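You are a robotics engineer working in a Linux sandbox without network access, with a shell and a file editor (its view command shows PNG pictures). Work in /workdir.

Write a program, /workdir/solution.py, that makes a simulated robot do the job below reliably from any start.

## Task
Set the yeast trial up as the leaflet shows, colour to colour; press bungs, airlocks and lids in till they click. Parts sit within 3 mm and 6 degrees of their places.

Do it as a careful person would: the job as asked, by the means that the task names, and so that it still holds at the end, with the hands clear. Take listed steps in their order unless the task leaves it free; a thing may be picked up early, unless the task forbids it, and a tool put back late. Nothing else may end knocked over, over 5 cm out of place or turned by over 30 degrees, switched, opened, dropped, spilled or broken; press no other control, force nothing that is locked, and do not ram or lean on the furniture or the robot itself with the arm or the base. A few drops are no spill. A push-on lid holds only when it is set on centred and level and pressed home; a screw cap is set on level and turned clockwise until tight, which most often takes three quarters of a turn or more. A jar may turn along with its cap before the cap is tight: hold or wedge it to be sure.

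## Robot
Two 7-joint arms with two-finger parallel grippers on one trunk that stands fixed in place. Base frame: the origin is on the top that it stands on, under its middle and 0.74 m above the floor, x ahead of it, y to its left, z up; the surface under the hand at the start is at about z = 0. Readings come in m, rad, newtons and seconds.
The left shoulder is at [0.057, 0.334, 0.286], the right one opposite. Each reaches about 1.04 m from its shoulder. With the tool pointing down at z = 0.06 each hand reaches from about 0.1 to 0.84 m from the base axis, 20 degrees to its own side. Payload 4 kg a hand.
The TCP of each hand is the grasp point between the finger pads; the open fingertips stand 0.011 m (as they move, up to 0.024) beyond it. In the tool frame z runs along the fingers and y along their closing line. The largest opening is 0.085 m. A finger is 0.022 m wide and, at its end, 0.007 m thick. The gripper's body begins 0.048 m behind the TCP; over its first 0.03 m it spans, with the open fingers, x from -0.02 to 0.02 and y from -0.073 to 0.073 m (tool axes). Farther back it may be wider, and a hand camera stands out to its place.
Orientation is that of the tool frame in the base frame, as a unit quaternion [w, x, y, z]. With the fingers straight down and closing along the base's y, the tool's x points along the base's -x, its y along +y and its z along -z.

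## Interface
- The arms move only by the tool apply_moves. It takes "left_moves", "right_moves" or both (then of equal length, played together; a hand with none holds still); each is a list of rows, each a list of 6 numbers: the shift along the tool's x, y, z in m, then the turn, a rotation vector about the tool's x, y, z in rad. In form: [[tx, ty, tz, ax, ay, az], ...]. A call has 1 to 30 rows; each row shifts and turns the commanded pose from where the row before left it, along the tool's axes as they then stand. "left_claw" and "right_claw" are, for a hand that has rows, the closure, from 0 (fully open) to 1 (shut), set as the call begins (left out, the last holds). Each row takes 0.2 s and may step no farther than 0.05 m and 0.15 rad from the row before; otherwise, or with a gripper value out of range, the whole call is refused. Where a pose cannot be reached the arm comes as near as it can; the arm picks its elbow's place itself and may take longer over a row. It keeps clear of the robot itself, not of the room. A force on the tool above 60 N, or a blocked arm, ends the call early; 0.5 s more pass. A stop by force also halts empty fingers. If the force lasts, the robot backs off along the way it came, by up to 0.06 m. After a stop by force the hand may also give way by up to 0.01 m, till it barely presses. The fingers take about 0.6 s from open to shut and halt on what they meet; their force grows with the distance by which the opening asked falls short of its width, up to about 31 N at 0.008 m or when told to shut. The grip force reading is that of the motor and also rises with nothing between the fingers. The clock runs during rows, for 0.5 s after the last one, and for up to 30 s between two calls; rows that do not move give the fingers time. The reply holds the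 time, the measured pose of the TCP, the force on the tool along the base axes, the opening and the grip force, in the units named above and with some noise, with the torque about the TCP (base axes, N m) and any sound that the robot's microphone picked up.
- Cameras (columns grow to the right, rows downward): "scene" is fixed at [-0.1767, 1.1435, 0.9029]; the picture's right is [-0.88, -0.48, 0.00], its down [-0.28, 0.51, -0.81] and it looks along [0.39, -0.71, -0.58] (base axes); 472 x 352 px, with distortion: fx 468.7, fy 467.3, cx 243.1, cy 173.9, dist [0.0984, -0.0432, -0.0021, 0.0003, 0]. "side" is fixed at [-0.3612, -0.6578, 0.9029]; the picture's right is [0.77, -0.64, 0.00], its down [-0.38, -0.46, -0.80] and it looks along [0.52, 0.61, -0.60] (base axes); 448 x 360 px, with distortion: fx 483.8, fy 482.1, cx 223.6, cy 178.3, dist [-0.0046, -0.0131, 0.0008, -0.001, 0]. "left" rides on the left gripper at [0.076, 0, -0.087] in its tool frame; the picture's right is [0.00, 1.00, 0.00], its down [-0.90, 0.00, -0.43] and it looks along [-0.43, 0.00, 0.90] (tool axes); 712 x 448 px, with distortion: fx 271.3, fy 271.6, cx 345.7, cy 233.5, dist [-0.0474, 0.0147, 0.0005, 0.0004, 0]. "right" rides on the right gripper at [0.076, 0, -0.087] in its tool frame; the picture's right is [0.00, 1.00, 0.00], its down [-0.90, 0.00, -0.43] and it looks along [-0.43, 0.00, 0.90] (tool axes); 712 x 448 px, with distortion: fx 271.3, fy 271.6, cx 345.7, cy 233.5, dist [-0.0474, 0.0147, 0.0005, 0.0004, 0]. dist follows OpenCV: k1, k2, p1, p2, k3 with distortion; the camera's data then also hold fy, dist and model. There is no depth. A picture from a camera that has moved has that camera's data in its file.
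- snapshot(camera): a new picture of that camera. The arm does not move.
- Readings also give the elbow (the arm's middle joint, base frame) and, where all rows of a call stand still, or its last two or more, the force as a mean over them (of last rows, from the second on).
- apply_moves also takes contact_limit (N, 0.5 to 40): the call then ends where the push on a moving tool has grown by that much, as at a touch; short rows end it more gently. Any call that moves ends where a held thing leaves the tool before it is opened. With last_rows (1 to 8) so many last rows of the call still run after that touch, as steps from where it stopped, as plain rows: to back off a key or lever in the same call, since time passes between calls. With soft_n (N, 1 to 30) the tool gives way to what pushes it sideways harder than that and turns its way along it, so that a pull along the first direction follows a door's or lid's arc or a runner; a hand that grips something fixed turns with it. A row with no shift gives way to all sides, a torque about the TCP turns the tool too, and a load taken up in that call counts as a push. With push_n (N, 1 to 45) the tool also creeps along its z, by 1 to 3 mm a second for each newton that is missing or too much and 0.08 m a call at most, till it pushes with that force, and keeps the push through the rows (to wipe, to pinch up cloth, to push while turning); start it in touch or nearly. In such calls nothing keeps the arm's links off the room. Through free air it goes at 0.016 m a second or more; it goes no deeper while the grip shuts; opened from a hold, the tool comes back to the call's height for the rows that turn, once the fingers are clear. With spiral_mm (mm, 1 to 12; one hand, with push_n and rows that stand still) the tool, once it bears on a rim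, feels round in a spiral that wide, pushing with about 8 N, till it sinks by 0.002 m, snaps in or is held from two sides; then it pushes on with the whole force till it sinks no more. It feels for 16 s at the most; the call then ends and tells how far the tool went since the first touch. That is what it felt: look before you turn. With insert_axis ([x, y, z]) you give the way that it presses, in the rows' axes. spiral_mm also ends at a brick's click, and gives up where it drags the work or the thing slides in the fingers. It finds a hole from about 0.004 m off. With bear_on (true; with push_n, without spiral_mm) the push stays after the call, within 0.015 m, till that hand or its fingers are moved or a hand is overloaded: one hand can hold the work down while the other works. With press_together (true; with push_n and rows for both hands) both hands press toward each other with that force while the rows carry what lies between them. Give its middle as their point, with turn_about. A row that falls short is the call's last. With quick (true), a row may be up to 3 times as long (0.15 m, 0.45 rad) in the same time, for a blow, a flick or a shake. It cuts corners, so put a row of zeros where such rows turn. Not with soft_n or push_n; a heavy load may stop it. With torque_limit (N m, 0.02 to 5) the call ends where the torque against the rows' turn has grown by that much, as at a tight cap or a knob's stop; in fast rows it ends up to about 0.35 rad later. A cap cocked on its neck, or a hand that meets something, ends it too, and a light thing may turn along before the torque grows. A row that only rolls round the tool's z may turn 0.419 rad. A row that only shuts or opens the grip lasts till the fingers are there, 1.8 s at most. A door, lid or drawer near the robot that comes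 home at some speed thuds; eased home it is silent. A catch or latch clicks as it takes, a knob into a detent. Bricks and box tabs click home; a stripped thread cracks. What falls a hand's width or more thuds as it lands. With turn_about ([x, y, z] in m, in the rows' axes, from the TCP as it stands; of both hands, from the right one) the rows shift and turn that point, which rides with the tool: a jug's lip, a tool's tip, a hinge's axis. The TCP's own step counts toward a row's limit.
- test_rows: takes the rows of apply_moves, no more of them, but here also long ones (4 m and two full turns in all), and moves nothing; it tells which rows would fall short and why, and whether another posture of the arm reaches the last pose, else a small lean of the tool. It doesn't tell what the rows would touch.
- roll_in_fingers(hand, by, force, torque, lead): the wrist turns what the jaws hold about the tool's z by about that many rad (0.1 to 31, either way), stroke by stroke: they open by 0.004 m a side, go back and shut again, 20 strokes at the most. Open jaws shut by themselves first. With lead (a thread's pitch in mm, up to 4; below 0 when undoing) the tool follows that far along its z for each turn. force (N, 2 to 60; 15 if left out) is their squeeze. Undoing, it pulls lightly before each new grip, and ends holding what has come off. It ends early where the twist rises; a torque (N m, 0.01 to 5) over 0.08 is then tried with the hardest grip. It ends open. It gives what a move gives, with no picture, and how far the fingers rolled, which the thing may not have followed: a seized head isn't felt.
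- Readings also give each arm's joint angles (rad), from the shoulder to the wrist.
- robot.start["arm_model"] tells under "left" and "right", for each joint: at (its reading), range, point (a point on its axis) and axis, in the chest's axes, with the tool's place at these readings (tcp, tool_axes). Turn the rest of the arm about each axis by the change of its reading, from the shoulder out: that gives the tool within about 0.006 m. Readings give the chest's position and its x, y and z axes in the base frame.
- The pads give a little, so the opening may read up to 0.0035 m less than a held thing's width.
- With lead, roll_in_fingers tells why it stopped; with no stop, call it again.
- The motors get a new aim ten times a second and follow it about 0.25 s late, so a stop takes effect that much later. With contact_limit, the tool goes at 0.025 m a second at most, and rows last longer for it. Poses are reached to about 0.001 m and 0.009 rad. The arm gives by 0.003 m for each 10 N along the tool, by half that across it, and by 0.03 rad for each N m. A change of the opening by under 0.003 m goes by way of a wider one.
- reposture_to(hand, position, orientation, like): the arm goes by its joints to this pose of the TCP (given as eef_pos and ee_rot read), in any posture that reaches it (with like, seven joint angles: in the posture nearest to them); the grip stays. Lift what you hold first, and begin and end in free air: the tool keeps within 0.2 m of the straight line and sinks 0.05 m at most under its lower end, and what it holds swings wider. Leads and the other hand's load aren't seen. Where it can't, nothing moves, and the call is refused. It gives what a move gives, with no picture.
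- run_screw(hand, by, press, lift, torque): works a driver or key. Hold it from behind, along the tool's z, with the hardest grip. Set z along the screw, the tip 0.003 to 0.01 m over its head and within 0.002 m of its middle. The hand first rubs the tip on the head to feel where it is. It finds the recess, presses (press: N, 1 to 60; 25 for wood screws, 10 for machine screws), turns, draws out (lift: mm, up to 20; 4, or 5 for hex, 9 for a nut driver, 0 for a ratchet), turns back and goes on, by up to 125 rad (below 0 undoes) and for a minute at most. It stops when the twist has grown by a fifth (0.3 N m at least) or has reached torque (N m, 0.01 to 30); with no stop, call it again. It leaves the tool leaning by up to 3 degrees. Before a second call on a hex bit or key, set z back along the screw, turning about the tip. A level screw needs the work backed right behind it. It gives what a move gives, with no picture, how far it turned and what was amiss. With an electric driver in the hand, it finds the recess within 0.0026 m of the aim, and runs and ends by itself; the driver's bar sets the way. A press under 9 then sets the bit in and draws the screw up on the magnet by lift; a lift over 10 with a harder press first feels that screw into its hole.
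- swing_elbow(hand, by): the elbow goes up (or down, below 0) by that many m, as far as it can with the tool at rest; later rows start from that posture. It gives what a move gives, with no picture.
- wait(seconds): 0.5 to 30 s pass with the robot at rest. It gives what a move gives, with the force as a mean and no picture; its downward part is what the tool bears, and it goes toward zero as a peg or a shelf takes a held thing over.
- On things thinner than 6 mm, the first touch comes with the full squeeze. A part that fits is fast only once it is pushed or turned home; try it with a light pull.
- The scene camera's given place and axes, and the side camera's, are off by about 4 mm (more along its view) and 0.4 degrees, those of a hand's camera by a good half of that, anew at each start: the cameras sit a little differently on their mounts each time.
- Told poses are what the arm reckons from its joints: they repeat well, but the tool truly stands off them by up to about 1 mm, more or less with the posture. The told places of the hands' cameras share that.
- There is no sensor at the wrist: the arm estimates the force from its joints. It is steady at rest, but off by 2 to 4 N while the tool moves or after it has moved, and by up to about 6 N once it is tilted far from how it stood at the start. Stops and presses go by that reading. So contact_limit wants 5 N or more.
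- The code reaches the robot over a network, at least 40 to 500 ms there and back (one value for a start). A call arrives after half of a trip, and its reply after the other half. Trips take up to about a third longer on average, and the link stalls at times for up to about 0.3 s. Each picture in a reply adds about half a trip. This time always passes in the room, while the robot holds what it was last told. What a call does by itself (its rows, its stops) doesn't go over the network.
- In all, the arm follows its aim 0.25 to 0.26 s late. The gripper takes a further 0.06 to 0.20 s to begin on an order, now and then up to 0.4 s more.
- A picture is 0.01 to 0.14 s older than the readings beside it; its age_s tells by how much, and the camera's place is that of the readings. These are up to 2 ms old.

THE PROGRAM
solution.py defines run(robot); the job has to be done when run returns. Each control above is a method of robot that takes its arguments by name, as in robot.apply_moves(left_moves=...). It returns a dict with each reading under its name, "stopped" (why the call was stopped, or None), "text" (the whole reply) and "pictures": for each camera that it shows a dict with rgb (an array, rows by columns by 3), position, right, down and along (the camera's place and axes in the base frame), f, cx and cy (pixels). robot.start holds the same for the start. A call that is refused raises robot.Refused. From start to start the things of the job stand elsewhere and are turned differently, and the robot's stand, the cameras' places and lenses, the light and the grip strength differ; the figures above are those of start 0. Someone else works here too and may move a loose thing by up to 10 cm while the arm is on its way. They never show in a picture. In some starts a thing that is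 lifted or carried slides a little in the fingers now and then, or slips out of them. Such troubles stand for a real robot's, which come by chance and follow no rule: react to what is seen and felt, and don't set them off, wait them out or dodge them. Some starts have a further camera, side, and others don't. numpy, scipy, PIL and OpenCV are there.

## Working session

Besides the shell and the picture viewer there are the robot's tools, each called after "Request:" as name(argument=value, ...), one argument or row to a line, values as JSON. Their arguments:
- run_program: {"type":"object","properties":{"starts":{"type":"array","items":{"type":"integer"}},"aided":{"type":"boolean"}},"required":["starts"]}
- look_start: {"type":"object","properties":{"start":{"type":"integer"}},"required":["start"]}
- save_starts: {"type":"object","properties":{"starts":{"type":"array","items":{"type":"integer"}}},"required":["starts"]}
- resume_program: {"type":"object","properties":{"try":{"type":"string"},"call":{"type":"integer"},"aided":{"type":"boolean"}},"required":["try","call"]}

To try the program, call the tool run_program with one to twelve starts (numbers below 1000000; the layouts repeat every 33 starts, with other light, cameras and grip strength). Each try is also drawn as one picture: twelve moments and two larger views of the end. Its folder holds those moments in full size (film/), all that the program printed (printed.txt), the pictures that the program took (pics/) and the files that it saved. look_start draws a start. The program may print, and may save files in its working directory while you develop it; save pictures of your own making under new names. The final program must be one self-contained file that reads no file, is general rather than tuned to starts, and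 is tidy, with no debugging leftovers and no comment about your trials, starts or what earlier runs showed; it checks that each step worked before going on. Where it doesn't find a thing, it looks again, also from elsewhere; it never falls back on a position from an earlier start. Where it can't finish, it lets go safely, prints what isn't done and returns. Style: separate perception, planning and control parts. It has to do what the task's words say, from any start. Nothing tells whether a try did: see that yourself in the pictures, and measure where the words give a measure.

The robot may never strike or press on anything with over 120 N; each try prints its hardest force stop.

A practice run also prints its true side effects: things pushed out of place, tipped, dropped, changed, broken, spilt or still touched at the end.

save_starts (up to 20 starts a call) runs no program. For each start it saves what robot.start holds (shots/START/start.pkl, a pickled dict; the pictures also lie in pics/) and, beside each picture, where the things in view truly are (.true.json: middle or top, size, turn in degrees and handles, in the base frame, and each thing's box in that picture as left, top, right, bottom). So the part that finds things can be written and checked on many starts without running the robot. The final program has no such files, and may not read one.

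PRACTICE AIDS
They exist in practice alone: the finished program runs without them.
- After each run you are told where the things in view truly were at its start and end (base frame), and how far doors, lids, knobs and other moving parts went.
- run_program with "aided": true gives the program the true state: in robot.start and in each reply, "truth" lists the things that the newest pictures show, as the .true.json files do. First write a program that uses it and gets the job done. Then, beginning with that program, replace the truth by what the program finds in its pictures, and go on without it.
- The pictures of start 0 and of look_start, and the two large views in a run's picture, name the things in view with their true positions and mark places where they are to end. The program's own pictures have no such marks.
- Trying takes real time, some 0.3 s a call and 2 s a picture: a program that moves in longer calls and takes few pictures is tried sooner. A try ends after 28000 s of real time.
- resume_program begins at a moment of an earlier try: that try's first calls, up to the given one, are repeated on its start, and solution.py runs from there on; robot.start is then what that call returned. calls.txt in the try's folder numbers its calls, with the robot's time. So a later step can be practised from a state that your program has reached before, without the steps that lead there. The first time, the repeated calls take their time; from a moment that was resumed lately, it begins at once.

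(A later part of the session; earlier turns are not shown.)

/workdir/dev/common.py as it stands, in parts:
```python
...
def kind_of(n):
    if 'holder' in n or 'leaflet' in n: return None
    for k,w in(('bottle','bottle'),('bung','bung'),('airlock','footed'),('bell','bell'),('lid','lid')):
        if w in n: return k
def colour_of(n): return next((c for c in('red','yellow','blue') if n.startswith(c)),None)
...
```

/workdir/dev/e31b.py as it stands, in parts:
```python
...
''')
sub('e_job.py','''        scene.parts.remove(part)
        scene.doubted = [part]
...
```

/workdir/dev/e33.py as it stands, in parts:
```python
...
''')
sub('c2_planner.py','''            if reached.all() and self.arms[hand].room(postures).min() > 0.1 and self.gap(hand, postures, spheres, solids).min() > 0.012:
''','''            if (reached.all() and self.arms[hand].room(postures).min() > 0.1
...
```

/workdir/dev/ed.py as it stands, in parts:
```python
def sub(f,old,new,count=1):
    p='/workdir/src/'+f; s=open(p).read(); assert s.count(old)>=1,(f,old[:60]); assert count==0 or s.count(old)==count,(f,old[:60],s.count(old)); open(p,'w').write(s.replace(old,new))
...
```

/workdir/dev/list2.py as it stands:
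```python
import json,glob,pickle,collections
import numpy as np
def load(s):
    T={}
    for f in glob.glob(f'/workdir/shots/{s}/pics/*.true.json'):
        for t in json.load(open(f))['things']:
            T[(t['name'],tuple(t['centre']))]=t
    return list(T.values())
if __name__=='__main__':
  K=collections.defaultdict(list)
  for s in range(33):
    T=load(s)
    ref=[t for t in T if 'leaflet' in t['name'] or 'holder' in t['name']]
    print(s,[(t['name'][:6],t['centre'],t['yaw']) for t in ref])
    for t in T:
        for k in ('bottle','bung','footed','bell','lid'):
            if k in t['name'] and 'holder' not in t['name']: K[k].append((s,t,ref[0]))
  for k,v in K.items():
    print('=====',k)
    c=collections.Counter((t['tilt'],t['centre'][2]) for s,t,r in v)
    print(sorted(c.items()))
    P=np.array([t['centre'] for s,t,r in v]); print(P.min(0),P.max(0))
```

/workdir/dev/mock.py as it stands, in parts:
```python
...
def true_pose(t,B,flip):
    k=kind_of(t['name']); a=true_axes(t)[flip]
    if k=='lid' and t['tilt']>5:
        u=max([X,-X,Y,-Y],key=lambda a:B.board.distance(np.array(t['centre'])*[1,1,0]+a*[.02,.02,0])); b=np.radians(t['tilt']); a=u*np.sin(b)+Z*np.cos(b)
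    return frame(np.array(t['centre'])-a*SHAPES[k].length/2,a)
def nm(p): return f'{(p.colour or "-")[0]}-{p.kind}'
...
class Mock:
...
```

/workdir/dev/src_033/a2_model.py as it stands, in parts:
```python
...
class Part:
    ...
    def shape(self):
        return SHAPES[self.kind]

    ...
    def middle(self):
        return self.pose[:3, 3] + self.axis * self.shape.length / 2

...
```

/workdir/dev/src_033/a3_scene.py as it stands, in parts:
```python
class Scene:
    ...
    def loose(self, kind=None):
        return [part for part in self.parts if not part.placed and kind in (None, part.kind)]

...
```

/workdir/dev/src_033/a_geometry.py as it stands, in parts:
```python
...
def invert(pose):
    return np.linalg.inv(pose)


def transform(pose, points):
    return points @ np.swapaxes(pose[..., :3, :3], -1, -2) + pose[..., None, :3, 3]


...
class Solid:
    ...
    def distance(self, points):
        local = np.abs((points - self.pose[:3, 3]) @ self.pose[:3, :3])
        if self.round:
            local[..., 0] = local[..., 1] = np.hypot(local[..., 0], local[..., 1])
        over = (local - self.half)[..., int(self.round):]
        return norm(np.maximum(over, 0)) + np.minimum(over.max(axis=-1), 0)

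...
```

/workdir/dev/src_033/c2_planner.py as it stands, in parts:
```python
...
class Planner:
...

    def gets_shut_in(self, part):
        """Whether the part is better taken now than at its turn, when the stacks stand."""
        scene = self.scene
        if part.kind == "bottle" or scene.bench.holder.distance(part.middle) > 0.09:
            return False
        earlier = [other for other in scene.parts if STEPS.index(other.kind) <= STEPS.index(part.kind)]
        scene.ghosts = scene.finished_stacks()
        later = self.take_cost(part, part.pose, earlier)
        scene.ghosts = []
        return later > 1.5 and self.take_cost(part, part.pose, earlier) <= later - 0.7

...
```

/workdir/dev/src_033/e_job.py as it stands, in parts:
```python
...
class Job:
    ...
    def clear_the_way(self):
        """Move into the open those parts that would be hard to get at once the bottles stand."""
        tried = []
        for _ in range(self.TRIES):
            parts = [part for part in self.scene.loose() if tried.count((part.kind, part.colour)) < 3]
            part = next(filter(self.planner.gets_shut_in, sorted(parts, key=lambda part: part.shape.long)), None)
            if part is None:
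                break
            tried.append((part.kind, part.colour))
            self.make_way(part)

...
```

```bash
cd /workdir; cat dev/mock.py; cat src/a3_scene.py; sed -n 1,152p src/a2_model.py
```

```text
from common import *
from list2 import load
exec(source())
FLIPS={9:1}
def true_pose(t,B,flip):
    k=kind_of(t['name']); a=true_axes(t)[flip]
    if k=='lid' and t['tilt']>5:
        u=max([X,-X,Y,-Y],key=lambda a:B.board.distance(np.array(t['centre'])*[1,1,0]+a*[.02,.02,0])); b=np.radians(t['tilt']); a=u*np.sin(b)+Z*np.cos(b)
    return frame(np.array(t['centre'])-a*SHAPES[k].length/2,a)
def nm(p): return f'{(p.colour or "-")[0]}-{p.kind}'
class Refused(Exception): pass
class Mock:
    Refused=Refused
    def __init__(s,n):
        s.start=pickle.load(open(f'/workdir/shots/{n%33}/start.pkl','rb')); s.arms={h:Arm(s.start,h) for h in HANDS}
        s.q={h:np.array(s.start[h+'_joint angles']) for h in HANDS}; s.open=dict(left=.085,right=.085); s.t=0; s.n=0; s.rep=0; s.width=0; s.notes=[]
        s.aim={h:Body.pose(type('B',(),dict(readings=s.start))(),h) for h in HANDS}; s.true=Scene(); s.true.bench=Bench(frame([*holder_xy(n),0])); s.least=1
    def reply(s,text=''):
        r=dict(text=text,stopped=None,time_s=s.t); s.n+=1
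        for h in HANDS:
            P=s.aim[h]; v=cv2.Rodrigues(P[:3,:3])[0].ravel()
            r.update({h+'_eef_pos':P[:3,3].copy(),h+'_ee_rot':np.append(np.cos(norm(v)/2),np.sin(norm(v)/2)*unit(v)),h+'_joint angles':s.q[h],h+'_gripper_width':s.open[h],h+'_gripper_force':30,h+'_wrist_force':np.zeros(3),h+'_moment':np.zeros(3)})
        return r
    def check(s,h,Q):
        sol=s.true.bench.room+s.true.bench.stand+CAMERA_POST+s.arms[other_hand(h)].solids(s.q[other_hand(h)])
        s.least=min(s.least,s.job.planner.gap(h,np.array(Q),HAND_SPHERES,sol).min())
    def apply_moves(s,**k):
        h='left' if 'left_moves' in k else 'right'; Q=[]
        if h+'_claw' in k: s.open[h]=max(.085*(1-k[h+'_claw']),s.width if k[h+'_claw']>.99 else 0); s.t+=.8
        for r in k[h+'_moves']:
            D=frame(r[:3]); D[:3,:3]=rotation_matrix(np.array(r[3:])); P=s.aim[h]@D
            q,ok=s.arms[h].solve(s.q[h],P[None])
            if not ok[0] and separation(s.arms[h].forward(q)[0][0],P)[0]>.004: s.notes.append('SHORT'); break
            s.aim[h],s.q[h]=P,q[0]; Q.append(q[0]); s.t+=max(.2,norm(np.array(r[:3]))/.025*('contact_limit' in k))
        s.t+=.9
        if Q: s.check(h,Q)
        return s.reply('heard: snap' if k.get('contact_limit',0)>12 else '')
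    def reposture_to(s,hand,position,orientation,like):
        s.check(hand,np.linspace(s.q[hand],like,20)); s.t+=2+np.abs(s.q[hand]-like).max()*1.5; s.rep+=1
        s.q[hand]=np.array(like); s.aim[hand]=Body.pose(type('B',(),dict(readings={hand+'_ee_rot':orientation,hand+'_eef_pos':position}))(),hand); return s.reply()
class MV:
    def __init__(s,tool): s.tool=tool; s.occluders=[]; s.eye=(tool@CAMERA_MOUNT)[:3,3]
def play(n,flip=0,edit=None):
    m=Mock(n); B=m.true.bench; T=[Part(kind_of(t['name']),colour_of(t['name']),true_pose(t,B,flip)) for t in load(n%33) if kind_of(t['name'])]
    if edit: edit(T,B)
    G=globals(); G['find_bench']=lambda v:B; G['read_holder']=lambda *a:COLOURS
    shots=[]
    def shot(s,h): m.t+=.5; shots.append(h); return s.body.pose(h)
    def disc(s,*a): s.scene.parts+=[p for p in T if p not in s.scene.parts]
    Eyes.shot=shot; Eyes.calibrate=lambda *a:0; Eyes.view=lambda s,h,sh=None:MV(s.shot(h) if sh is None else sh); Eyes.discover=disc
    for k,f in dict(vanished=lambda *a:[],refit=lambda *a:True,in_hand=lambda s,p,v,e:(e,1),refit_stack=lambda s,p,v:len(v),refit_holder=lambda s,*a:B.pose,orient=lambda *a:0,surprises=lambda *a:[]).items(): setattr(Eyes,k,f)
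    Hands._press=lambda s,h,k,c:(s.body.sounds.append('snap'),True)[1]
    class J(Job):
        def attempt(s,p,t,c=None):
            m.width=t.width; H=invert(p.pose)@t.take
            if not t.final or t.cost>2.5: m.notes.append(f"{nm(p)} {t.hand[0]} {'fit' if t.final else 'down'} c{t.cost:.1f} phi{np.degrees(np.arctan2(-H[2,0],-H[2,2])):.0f} lean{np.degrees(np.arccos(-t.take[2,2])):.0f}"+(' SKEW%.0f'%(t.span*1000))*int(t.span>t.width))
            return Job.attempt(s,p,t,c)
        def note(s,e): m.notes.append(f'SETBACK {e}')
    t0=time.process_time(); j=m.job=J(m)
    try: j.work()
    except (Stuck,Setback) as e: m.notes.append(f'STUCK {e}')
    import io,contextlib
    with contextlib.redirect_stdout(io.StringIO()) as o: j.finish()
    print(n,f'cpu{time.process_time()-t0:.0f} t{m.t:.0f} rep{m.rep} gap{m.least*1000:.0f}','; '.join(m.notes[:14]),'' if o.getvalue().startswith('The trial') else o.getvalue()[:60],flush=True)
if __name__=='__main__':
    for n in sys.argv[1:]: play(int(n),int(os.environ.get('FLIP',0)))
class Scene:
    """What is known of the workplace."""

    # Until the bench is found: a layer of parts, and a leaflet and shelves all along the wall.
    UNSEEN = [Solid.box(np.eye(4), (0.08, -1, -0.1), (1, 1, 0.16)),
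              Solid.box(np.eye(4), (0.46, -1.5, 0.65), (1, 0.1, 1.5)),
              Solid.box(frame([0.44, 0, 0.1], [0.193, 0, 0.265], X), (0, -1, 0), (0.3, 1, 0.35)),
              Solid.box(np.eye(4), (0.66, -1.5, 0), (1, 1.5, 1.5))]

    def __init__(self):
        self.bench = None
        self.order = COLOURS    # of the holes, from the left
        self.parts = []
        self.doubted = []       # parts that may not be where they were seen, till they are found again
        self.ghosts = []        # solids to be kept clear of that are no known part

    def solids(self, but=()):
        if self.bench is None:
            return list(self.UNSEEN)
        parts = [part for part in self.parts + self.doubted if part not in but]
        return self.bench.solids() + self.ghosts + [solid for part in parts for solid in part.solids()]

    def doubt(self, parts):
        self.doubted += [part for part in self.parts if part in parts]
        self.parts = [part for part in self.parts if part not in parts]

    def loose(self, kind=None):
        return [part for part in self.parts if not part.placed and kind in (None, part.kind)]

    def missing(self, kind):
        """The colours of the parts of this kind whose place isn't known; bells have none."""
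        known = [part.colour for part in self.parts if part.kind == kind]
        return [None] * (3 - len(known)) if kind == "bell" else [colour for colour in COLOURS if colour not in known]

    def fitted(self, kind, colour):
        return next((part for part in self.parts if (part.kind, part.placed) == (kind, colour)), None)

    def carrier(self, kind, colour):
        """The part that this one is fitted into; None for a bottle."""
        return self.fitted(CARRIERS.get(kind), colour)

    def mouth(self, kind, colour):
        """The middle of the opening that takes this part."""
        if kind == "bottle":
            return self.bench.hole(self.order.index(colour))[:3, 3] + SHAPES[kind].depth * Z
        return self.carrier(kind, colour).top

    def seat(self, kind, colour):
        """Where this part is when the hand lets go of it."""
        return frame(self.mouth(kind, colour) - SHAPES[kind].depth * Z)

    def stack(self, point):
        """The fitted parts under a point."""
        return [part for part in self.parts if part.placed and norm((part.middle - point)[:2]) < 0.03]

    def finished_stacks(self):
        """The room that the trial takes up once it is complete."""
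        return [solid for index in range(3) for shape in SHAPES.values()
                for solid in shape.solids(shifted(self.bench.hole(index), shape.seat * Z))]


# =============================================================================
# The parts and the workplace
# =============================================================================

COLOURS = ("red", "yellow", "blue")
STEPS = ("bottle", "bung", "airlock", "bell", "lid")
CARRIERS = {"bung": "bottle", "airlock": "bung", "bell": "airlock", "lid": "airlock"}


class Shape:
    """A body of revolution.  The profile runs from the foot to the top as (height, radius,
    surface of the next stretch) in mm; a surface is "tint", "label", "clear" or "hole"."""

    def __init__(self, profile, blocks, seat, depth):
        self.heights, self.radii = np.array([row[:2] for row in profile], float).T / 1000
        self.surfaces = np.array([row[2] for row in profile[:-1]])
        self.length, self.radius = self.heights[-1], self.radii.max()
        self.long = bool(self.length > 0.05)
        self.blocks = np.array(blocks) / 1000    # cylinders around it: from, to, radius
        self.thickest = max(self.blocks, key=lambda block: block[2])
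        self.seat = seat / 1000                  # its foot over the bottle's, once it is home
        self.depth = depth / 1000                # how far it goes into what carries it
        self.normals = unit(np.stack([np.diff(self.heights), -np.diff(self.radii)], axis=1))

    def solids(self, pose):
        return [Solid.rod(*transform(pose, np.outer([low, high], Z)), radius)
                for low, high, radius in self.blocks]

    def spheres(self, pose):
        """Spheres that fill it, and points on its rims as spheres of no size."""
        ring, rows = heading(np.arange(12) * np.pi / 6), []
        for low, high, radius in self.blocks:
            rows += [(*(radius * way + height * Z), 0) for way in ring for height in (low, high)]
            if high - low > 2 * radius:
                heights = np.linspace(low + radius, high - radius, 2 + int((high - low - 2 * radius) / (0.7 * radius)))
                rows += [(0, 0, height, radius) for height in heights]
        rows = np.array(rows)
        return np.hstack([transform(pose, rows[:, :3]), rows[:, 3:]])


SHAPES = {
    "bottle": Shape([(0, 0, "juice"), (0, 27, "juice"), (4, 28, "juice"), (40, 28.3, "label"),
                     (74.5, 28.3, "juice"), (86, 28, "clear"), (95.5, 25.3, "clear"), (103.5, 21, "clear"),
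                     (114, 16.2, "clear"), (135, 16.2, "clear"), (135, 0, "")],
                    blocks=[(0, 94, 28), (94, 108, 25), (108, 135, 16.5)], seat=0, depth=30),
    "bung": Shape([(0, 0, "tint"), (0, 10.2, "tint"), (30, 13.5, "tint"), (30, 4.3, "hole"),
                   (30, 0, "")],
                  blocks=[(0, 30, 13.5)], seat=119, depth=16),
    "airlock": Shape([(0, 0, "tint"), (0, 3.7, "tint"), (20, 3.7, "tint"), (20, 7.4, "tint"),
                      (24.5, 7.4, "tint"), (31, 15.87, "tint"), (37, 15.87, "clear"), (88, 15.87, "clear"),
                      (88, 0, "")],
                     blocks=[(0, 20, 4), (20, 27, 10), (27, 88, 16)], seat=129, depth=20),
    "bell": Shape([(0, 0, "clear"), (0, 9.8, "clear"), (36, 9.8, "clear"), (36, 0, "")],
                  blocks=[(0, 36, 10)], seat=166, depth=22),
    "lid": Shape([(0, 0, "tint"), (0, 18.8, "tint"), (13, 18.8, "tint"), (13, 0, "")],
                 blocks=[(0, 13, 19)], seat=207, depth=10),
}


@dataclass(eq=False)
class Part:
    kind: str
    colour: str
    pose: np.ndarray
    placed: str = None                           # the colour of the stack that it is fitted into
    views: list = field(default_factory=list)    # pictures that show it where it now is

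    @property
    def shape(self):
        return SHAPES[self.kind]

    @property
    def axis(self):
        return self.pose[:3, 2]

    @property
    def middle(self):
        return self.pose[:3, 3] + self.axis * self.shape.length / 2

    @property
    def top(self):
        return self.pose[:3, 3] + self.axis * self.shape.length

    @property
    def lies(self):
        return abs(self.axis[2]) < 0.6

    @property
    def leans(self):
        """Whether it neither stands nor lies level."""
        return 0.16 < abs(self.axis[2]) < 0.99

    def solids(self):
        return self.shape.solids(self.pose)


class Bench:
    """The fixed furniture, in the frame of the bottle holder: x away from the robot."""

    BOARD_TOP, HOLE_FLOOR, HOLDER_TOP = 0.012, 0.020, 0.050
    HOLE_PITCH, HOLE_RADIUS = 0.092, 0.0295
    BOARD = (-0.225, -0.43, -0.05), (0.105, 0.43, BOARD_TOP)
    TABLE = (-0.47, -0.6, -0.05), (0.33, 0.6, 0.0)

    def __init__(self, pose):
        self.pose = pose
        self.ground = Solid.box(pose, (-1, -1.5, -0.2), (0.4, 1.5, 0.0))
        self.board = Solid.box(pose, *self.BOARD)
        self.table = Solid.box(pose, *self.TABLE)
        self.holder = Solid.box(pose, (-0.046, -0.145, 0), (0.046, 0.145, self.HOLDER_TOP))
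        self.sockets = [Solid.box(pose, (0.027, y - 0.013, 0), (0.053, y + 0.013, 0.035))
                        for y in (-0.2, -0.28, -0.36)]
        leaflet = pose @ frame([0.122, 0, 0.1], [0.193, 0, 0.265], X)
        self.stand = [Solid.box(pose, (0.121, -0.237, 0.087), (0.33, 0.237, 0.104)),
                      Solid.box(pose, (0.132, 0.217, 0), (0.33, 0.233, 0.09)),
                      Solid.box(pose, (0.132, -0.233, 0), (0.33, -0.217, 0.09)),
                      Solid.box(leaflet, (-0.006, -0.237, 0.005), (0.025, 0.237, 0.345))]
        self.room = [Solid.box(pose, (0.32, -1.5, 0), (0.6, 1.5, 1.5)),         # wall
                     Solid.box(pose, (0.11, -1.5, 0.65), (0.6, -0.11, 1.5)),    # shelves on it
                     Solid.box(pose, (-0.5, -1.5, 0), (0.6, -0.605, 0.2))]      # next worktop
        self.furniture = [self.holder, *self.sockets, *self.stand]

    def solids(self):
        return [self.ground, self.board, *self.furniture, *self.room]

    def hole(self, index):
        """Pose of a bottle that stands in a hole; they count from the left."""
        return self.pose @ frame([0, (1 - index) * self.HOLE_PITCH, self.HOLE_FLOOR])

    def height(self, points):
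        """Height of the table, or the board on it, under these points."""
        return np.where(self.board.distance(points * [1, 1, 0]) < 0, self.BOARD_TOP, 0.0)

    def off_board(self, points):
        """How far these points are outside the board's edge, and the way away from it."""
        gap, ahead, left = (self.board.distance(points * [1, 1, 0] + 1e-4 * way) for way in (0 * Z, X, Y))
        return gap, unit(np.stack([ahead - gap, left - gap, 0 * gap], axis=-1))


CAMERA_POST = [Solid.rod([0, 0, 0], [0, 0, 0.055], 0.054),
               Solid.box(np.eye(4), (-0.115, -0.03, 0.05), (0.058, 0.03, 0.12)),
               Solid.rod([-0.01, 0, 0.12], [-0.2, 0, 0.75], 0.03)]

FULL_OPENING = 0.085
CAMERA_MOUNT = frame([0.0757, 0, -0.0875], [-0.4303, 0, 0.9027], Y)


def fingertip_reach(opening):
    """How far the fingertips stand beyond the TCP; the fingers close on an arc."""
    return np.sqrt(0.05715 ** 2 - (opening / 2 - 0.0051) ** 2) - 0.0322
```

```bash
cd /workdir/dev; export OPENBLAS_NUM_THREADS=1; cat > t81.py <<'EOF'
from mock import *
for n in range(33):
    m=Mock(n); B=m.true.bench
    out=[]
    for t in load(n):
        k=kind_of(t['name'])
        if not k: continue
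        p=Part(k,colour_of(t['name']),true_pose(t,B,0))
        loc=transform(invert(B.pose),p.middle[None])[0]
        if p.lies and (B.board.distance(p.middle*[1,1,0])>-0.04):
            ax=p.axis
            out.append(f"{nm(p)} ({loc[0]*1000:.0f},{loc[1]*1000:.0f},{loc[2]*1000:.0f}) yaw{np.degrees(np.arctan2(ax[1],ax[0])):.0f} tilt{t['tilt']}")
    print(n,'; '.join(out))
EOF
python t81.py
```

```text
0 r-bottle (204,323,28) yaw-179 tilt90; r-airlock (-89,-6,28) yaw95 tilt90; b-airlock (-165,-232,28) yaw-95 tilt90
1 r-airlock (-6,-234,28) yaw-38 tilt90; y-airlock (-153,-21,28) yaw113 tilt90; b-airlock (-141,-408,28) yaw-100 tilt90
2 b-bottle (-85,514,28) yaw-91 tilt90; r-airlock (-203,-418,28) yaw-150 tilt90; y-airlock (-84,-330,28) yaw136 tilt90; b-airlock (-223,-253,28) yaw156 tilt89
3 y-bottle (199,398,28) yaw-1 tilt90; y-airlock (-159,-228,28) yaw156 tilt90; b-airlock (-156,-143,28) yaw135 tilt90
4 b-bottle (-4,517,28) yaw-93 tilt90; y-airlock (-12,-354,28) yaw-71 tilt90; b-airlock (-148,-219,28) yaw85 tilt90
5 r-bung (1,451,12) yaw-90 tilt84; y-bung (134,429,12) yaw-148 tilt84; y-airlock (-200,-189,28) yaw69 tilt90; b-airlock (-104,-116,28) yaw-15 tilt90
6 y-airlock (96,-369,28) yaw-145 tilt90; b-airlock (-63,-216,28) yaw-143 tilt90
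7 r-bottle (9,534,28) yaw-94 tilt90; r-airlock (92,-424,27) yaw-88 tilt90; y-bung (131,297,12) yaw5 tilt84; b-airlock (17,-390,28) yaw142 tilt90
8 r-bottle (197,295,28) yaw176 tilt90; r-airlock (23,-540,16) yaw-172 tilt90; y-airlock (-157,58,28) yaw-172 tilt90
9 y-bottle (197,422,28) yaw-178 tilt90; r-airlock (-212,-117,28) yaw56 tilt90; y-airlock (86,11,28) yaw-106 tilt90; b-airlock (-6,-240,28) yaw1 tilt90
10 r-airlock (82,-306,28) yaw20 tilt90; b-airlock (-213,-347,28) yaw67 tilt90
11 r-airlock (87,-146,28) yaw-138 tilt91; y-airlock (35,-325,28) yaw32 tilt90; b-airlock (-109,-235,28) yaw12 tilt90
12 y-bung (127,271,12) yaw-175 tilt84; y-airlock (-116,-198,28) yaw170 tilt90; b-airlock (-174,-289,28) yaw179 tilt90
13 y-bottle (212,412,28) yaw174 tilt90; b-airlock (-91,-185,28) yaw-32 tilt90
14 r-bung (122,296,12) yaw29 tilt84; r-airlock (99,-125,28) yaw-16 tilt90; y-airlock (-170,42,28) yaw-56 tilt90; b-airlock (11,-293,28) yaw106 tilt90
15 r-airlock (-93,-113,28) yaw80 tilt90; y-airlock (99,-144,28) yaw-135 tilt90; b-airlock (-17,-347,28) yaw-122 tilt90
16 b-bottle (208,336,28) yaw-176 tilt90; r-airlock (-82,-75,28) yaw-45 tilt90; y-airlock (-129,6,28) yaw60 tilt90
17 r-airlock (-97,17,28) yaw-46 tilt90; b-airlock (81,-332,28) yaw116 tilt90
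18 r-airlock (-127,-28,28) yaw69 tilt90; y-airlock (38,-242,28) yaw-144 tilt90; b-airlock (94,-276,28) yaw149 tilt92
19 y-bottle (213,406,28) yaw2 tilt90; r-airlock (13,-227,28) yaw-2 tilt90; y-airlock (-143,-215,28) yaw-105 tilt90; b-airlock (-180,-385,28) yaw-117 tilt90
20 --bell (128,-395,10) yaw5 tilt89; r-airlock (27,-391,28) yaw150 tilt90; b-airlock (95,-173,28) yaw-176 tilt92
21 y-bottle (29,525,28) yaw92 tilt90; --bell (32,-458,10) yaw90 tilt89; r-airlock (95,-81,28) yaw68 tilt90; y-airlock (-129,-133,28) yaw134 tilt90; b-airlock (-61,-399,28) yaw-96 tilt90
22 r-bottle (197,366,28) yaw-2 tilt90; y-bottle (-76,513,28) yaw90 tilt90; r-airlock (-48,-427,28) yaw133 tilt92; y-airlock (17,-408,28) yaw-14 tilt90; b-airlock (-124,-90,28) yaw56 tilt90
23 y-bottle (50,513,28) yaw-89 tilt90; r-airlock (-6,-201,28) yaw36 tilt90; y-airlock (-151,-411,28) yaw-124 tilt90
24 r-bottle (215,303,28) yaw-6 tilt90; r-airlock (-3,-406,28) yaw91 tilt90; y-airlock (86,-305,28) yaw20 tilt90; b-airlock (104,-125,28) yaw120 tilt90
25 r-bottle (216,325,28) yaw180 tilt90; y-airlock (-176,-246,28) yaw127 tilt90; b-bung (-7,457,12) yaw100 tilt84; b-airlock (-122,-416,28) yaw-30 tilt90
26 y-bottle (198,279,28) yaw177 tilt90; r-airlock (12,-228,28) yaw-76 tilt90; y-airlock (-138,7,28) yaw33 tilt90; b-airlock (-35,-174,28) yaw-178 tilt90
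27 r-airlock (-31,-397,28) yaw-88 tilt90; y-airlock (89,-156,28) yaw-42 tilt90; b-airlock (10,-320,28) yaw-166 tilt90
28 --bell (-251,-145,10) yaw6 tilt89; --bell (-157,-455,10) yaw-87 tilt89; r-airlock (91,-280,28) yaw-140 tilt90
29 y-bottle (200,424,28) yaw2 tilt90; y-airlock (-177,-145,28) yaw-56 tilt90; b-airlock (65,-387,28) yaw44 tilt90
30 y-bottle (207,307,28) yaw-179 tilt90; r-airlock (-197,-112,28) yaw-1 tilt91; b-airlock (-150,-206,28) yaw50 tilt90
31 --bell (-249,-24,10) yaw180 tilt89; y-airlock (92,-12,28) yaw-35 tilt90; b-airlock (-3,-335,28) yaw-133 tilt90
32 y-bottle (86,520,28) yaw-88 tilt90; r-airlock (-216,-130,28) yaw76 tilt90; y-airlock (-98,-117,28) yaw10 tilt90; b-airlock (-292,-351,16) yaw91 tilt90
```

```bash
cd /workdir/dev; export OPENBLAS_NUM_THREADS=1; cat ed.py build.sh; python - <<'EOF'
from ed import *
sub('c2_planner', '''    def gets_shut_in(self, part):''', '''    def may_roll_away(self, part):
        """Whether a jolt could roll the part off the board's edge and under the leaflet's stand."""
        bench = self.scene.bench
        on_board = part.middle[2] > part.shape.radius + bench.BOARD_TOP / 2
        return part.lies and on_board and bench.stand[0].distance(part.middle * [1, 1, 0] + 0.09 * Z) < 0.055

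    def gets_shut_in(self, part):''')
sub('e_job', '''        """Move into the open those parts that would be hard to get at once the bottles stand."""
        tried = []
        for _ in range(self.TRIES):
            parts = [part for part in self.scene.loose() if tried.count((part.kind, part.colour)) < 3]
            part = next(filter(self.planner.gets_shut_in, sorted(parts, key=lambda part: part.shape.long)), None)
''', '''        """Move into the open first the parts that may roll out of reach, and then those
        that would be hard to get at once the bottles stand."""
        tried, risks = [], (self.planner.may_roll_away, self.planner.gets_shut_in)
        for _ in range(self.TRIES):
            parts = [part for part in self.scene.loose() if tried.count((part.kind, part.colour)) < 3]
            parts.sort(key=lambda part: part.shape.long)
            part = next((part for at_risk in risks for part in parts if at_risk(part)), None)
''')
EOF
(python mock.py 9 11 14 15 18 20 > /tmp/m1.txt &  python mock.py 21 24 27 28 31 > /tmp/m2.txt; wait); cat /tmp/m1.txt /tmp/m2.txt
```

```text
def sub(f,old,new,count=1):
    p='/workdir/src/'+f; s=open(p).read(); assert s.count(old)>=1,(f,old[:60]); assert count==0 or s.count(old)==count,(f,old[:60],s.count(old)); open(p,'w').write(s.replace(old,new))
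def between(f,start,end,new):
    p='/workdir/src/'+f; s=open(p).read(); assert s.count(start)==1,(f,start,s.count(start)); a=s.index(start); b=s.index(end,a+1) if end else len(s); open(p,'w').write(s[:a]+new+s[b:])
#!/bin/bash
cd /workdir/dev && python3 -c "
from common import text
t=text(); compile(t,'solution.py','exec'); open('/workdir/solution.py','w').write(t)" && wc -l /workdir/solution.py && awk 'length>120' /workdir/solution.py
9 cpu54 t744 rep16 gap17 y-lid l down c0.9 phi-30 lean30; y-airlock l down c1.5 phi-46 lean33 SKEW70; r-lid r down c1.8 phi45 lean45 
11 cpu54 t741 rep12 gap12 r-bung r down c0.1 phi30 lean30; y-airlock r down c3.3 phi90 lean0 
14 cpu58 t791 rep13 gap13 y-bung r down c0.1 phi15 lean15; r-airlock l down c0.7 phi110 lean20; r-bung l down c3.1 phi-60 lean28 
15 cpu46 t727 rep11 gap14 --bell r down c0.1 phi15 lean15; r-lid r down c2.1 phi45 lean16 
18 cpu42 t706 rep9 gap23 b-airlock r down c0.6 phi90 lean15; y-airlock l down c2.6 phi-80 lean21 SKEW46 
20 cpu72 t788 rep12 gap25 --bell r down c6.1 phi-90 lean1; --bell r down c2.2 phi45 lean45; b-lid r down c1.7 phi45 lean11 
21 cpu47 t808 rep10 gap23 r-airlock r down c2.5 phi-90 lean14; --bell l down c2.5 phi45 lean44; y-lid r down c1.7 phi45 lean17; b-lid l down c1.9 phi15 lean7 
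24 cpu58 t725 rep12 gap21 b-airlock l down c2.2 phi-54 lean33 SKEW46; r-bottle l down c5.2 phi90 lean15 
27 cpu58 t767 rep6 gap21 --bell r down c0.1 phi15 lean15; y-airlock r down c0.8 phi110 lean25; b-lid l down c2.1 phi45 lean14 
28 cpu66 t863 rep8 gap13 y-lid l down c0.3 phi15 lean15; --bell l down c3.0 phi-60 lean29; --bell l down c8.7 phi-110 lean21; --bell l down c2.1 phi45 lean45 
31 cpu62 t784 rep6 gap23 y-airlock r down c0.8 phi110 lean20; --bell l down c6.1 phi110 lean21; --bell l down c2.4 phi45 lean45 Traceback (most recent call last):
  File "<stdin>", line 2, in <module>
  File "/workdir/dev/ed.py", line 2, in sub
    p='/workdir/src/'+f; s=open(p).read(); assert s.count(old)>=1,(f,old[:60]); assert count==0 or s.count(old)==count,(f,old[:60],s.count(old)); open(p,'w').write(s.replace(old,new))
                           ~~~~^^^
FileNotFoundError: [Errno 2] No such file or directory: '/workdir/src/c2_planner'
```

```bash
cd /workdir/dev; export OPENBLAS_NUM_THREADS=1; python - <<'EOF'
from ed import *
sub('c2_planner.py', '''    def gets_shut_in(self, part):''', '''    def may_roll_away(self, part):
        """Whether a jolt could roll the part off the board's edge and under the leaflet's stand."""
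        bench = self.scene.bench
        on_board = part.middle[2] > part.shape.radius + bench.BOARD_TOP / 2
        return part.lies and on_board and bench.stand[0].distance(part.middle * [1, 1, 0] + 0.09 * Z) < 0.055

    def gets_shut_in(self, part):''')
sub('e_job.py', '''        """Move into the open those parts that would be hard to get at once the bottles stand."""
        tried = []
        for _ in range(self.TRIES):
            parts = [part for part in self.scene.loose() if tried.count((part.kind, part.colour)) < 3]
            part = next(filter(self.planner.gets_shut_in, sorted(parts, key=lambda part: part.shape.long)), None)
''', '''        """Move into the open first the parts that may roll out of reach, and then those
        that would be hard to get at once the bottles stand."""
        tried, risks = [], (self.planner.may_roll_away, self.planner.gets_shut_in)
        for _ in range(self.TRIES):
            parts = [part for part in self.scene.loose() if tried.count((part.kind, part.colour)) < 3]
            parts.sort(key=lambda part: part.shape.long)
            part = next((part for at_risk in risks for part in parts if at_risk(part)), None)
''')
EOF
(python mock.py 9 11 14 15 18 20 > /tmp/m1.txt &  python mock.py 21 24 27 28 31 > /tmp/m2.txt; wait); cat /tmp/m1.txt /tmp/m2.txt
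```

```text
9 cpu51 t752 rep13 gap17 y-airlock l down c1.3 phi-46 lean33 SKEW70; y-lid l down c0.7 phi-30 lean30; r-lid r down c1.8 phi45 lean45 
11 cpu55 t759 rep12 gap20 r-airlock r down c2.7 phi-60 lean34; r-bung r down c0.2 phi15 lean15; y-airlock r down c3.4 phi-90 lean0 
14 cpu62 t759 rep12 gap13 r-airlock l down c0.5 phi110 lean20; y-bung l down c0.1 phi15 lean15; r-bung l down c3.1 phi-60 lean28 
15 cpu48 t761 rep11 gap14 y-airlock l down c1.4 phi-60 lean30; --bell r down c0.1 phi15 lean15; r-lid r down c2.1 phi45 lean16 
18 cpu42 t703 rep6 gap16 b-airlock r down c0.6 phi110 lean18; y-airlock l down c1.7 phi-65 lean33 SKEW46 
20 cpu64 t809 rep11 gap27 b-airlock l down c0.4 phi-75 lean17; --bell r down c6.1 phi-90 lean1; --bell r down c2.2 phi45 lean45; b-lid r down c1.7 phi45 lean11 
21 cpu52 t808 rep10 gap23 r-airlock r down c2.5 phi-90 lean14; --bell l down c2.5 phi45 lean44; y-lid r down c1.7 phi45 lean17; b-lid l down c1.9 phi15 lean7 
24 cpu51 t725 rep12 gap21 b-airlock l down c2.2 phi-54 lean33 SKEW46; r-bottle l down c5.2 phi90 lean15 
27 cpu54 t785 rep6 gap21 y-airlock r down c1.5 phi110 lean25; --bell l down c0.1 phi30 lean30; b-lid l down c2.1 phi45 lean14 
28 cpu67 t876 rep13 gap15 r-airlock l down c0.8 phi-75 lean15; y-lid r down c0.3 phi15 lean15; --bell r down c3.1 phi-60 lean29; --bell l down c9.1 phi-110 lean21; --bell r down c3.0 phi-60 lean30 
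31 cpu57 t784 rep6 gap23 y-airlock r down c0.8 phi110 lean20; --bell l down c6.1 phi110 lean21; --bell l down c2.4 phi45 lean45 
```

```bash
cd /workdir; cat dev/wrap.py; cat dev/lg.sh; cp dev/wrap.py solution.py
```

```text
# development wrapper: runs the sources with logging
import sys,os
os.environ['OPENBLAS_NUM_THREADS']='1'
sys.path.insert(0,'/workdir/dev')
from common import text,time,pickle,kind_of,colour_of,true_axes
import linecache,traceback
_t=text(); linecache.cache['<src>']=(len(_t),None,_t.splitlines(True),'<src>'); exec(compile(_t,'<src>','exec'))
cv2.setNumThreads(1)
exec(open('/workdir/dev/hooks.py').read())
#!/bin/bash
# lg.sh run from to : log lines between two call numbers
awk -v a=$2 -v b=$3 '{n=substr($2,2)+0; if(n>=a&&n<=b) print}' /workdir/runs/$1*/log.txt | sed -E 's/^ *[0-9.]+ #/#/; s/  +/ /g; s/apply_moves stopped in //; s/: the force on the tool changed by as much as was asked[^[]*/ touch /; s/\.0([],])/\1/g; s/, /,/g' | cut -c1-${W:-150}
```

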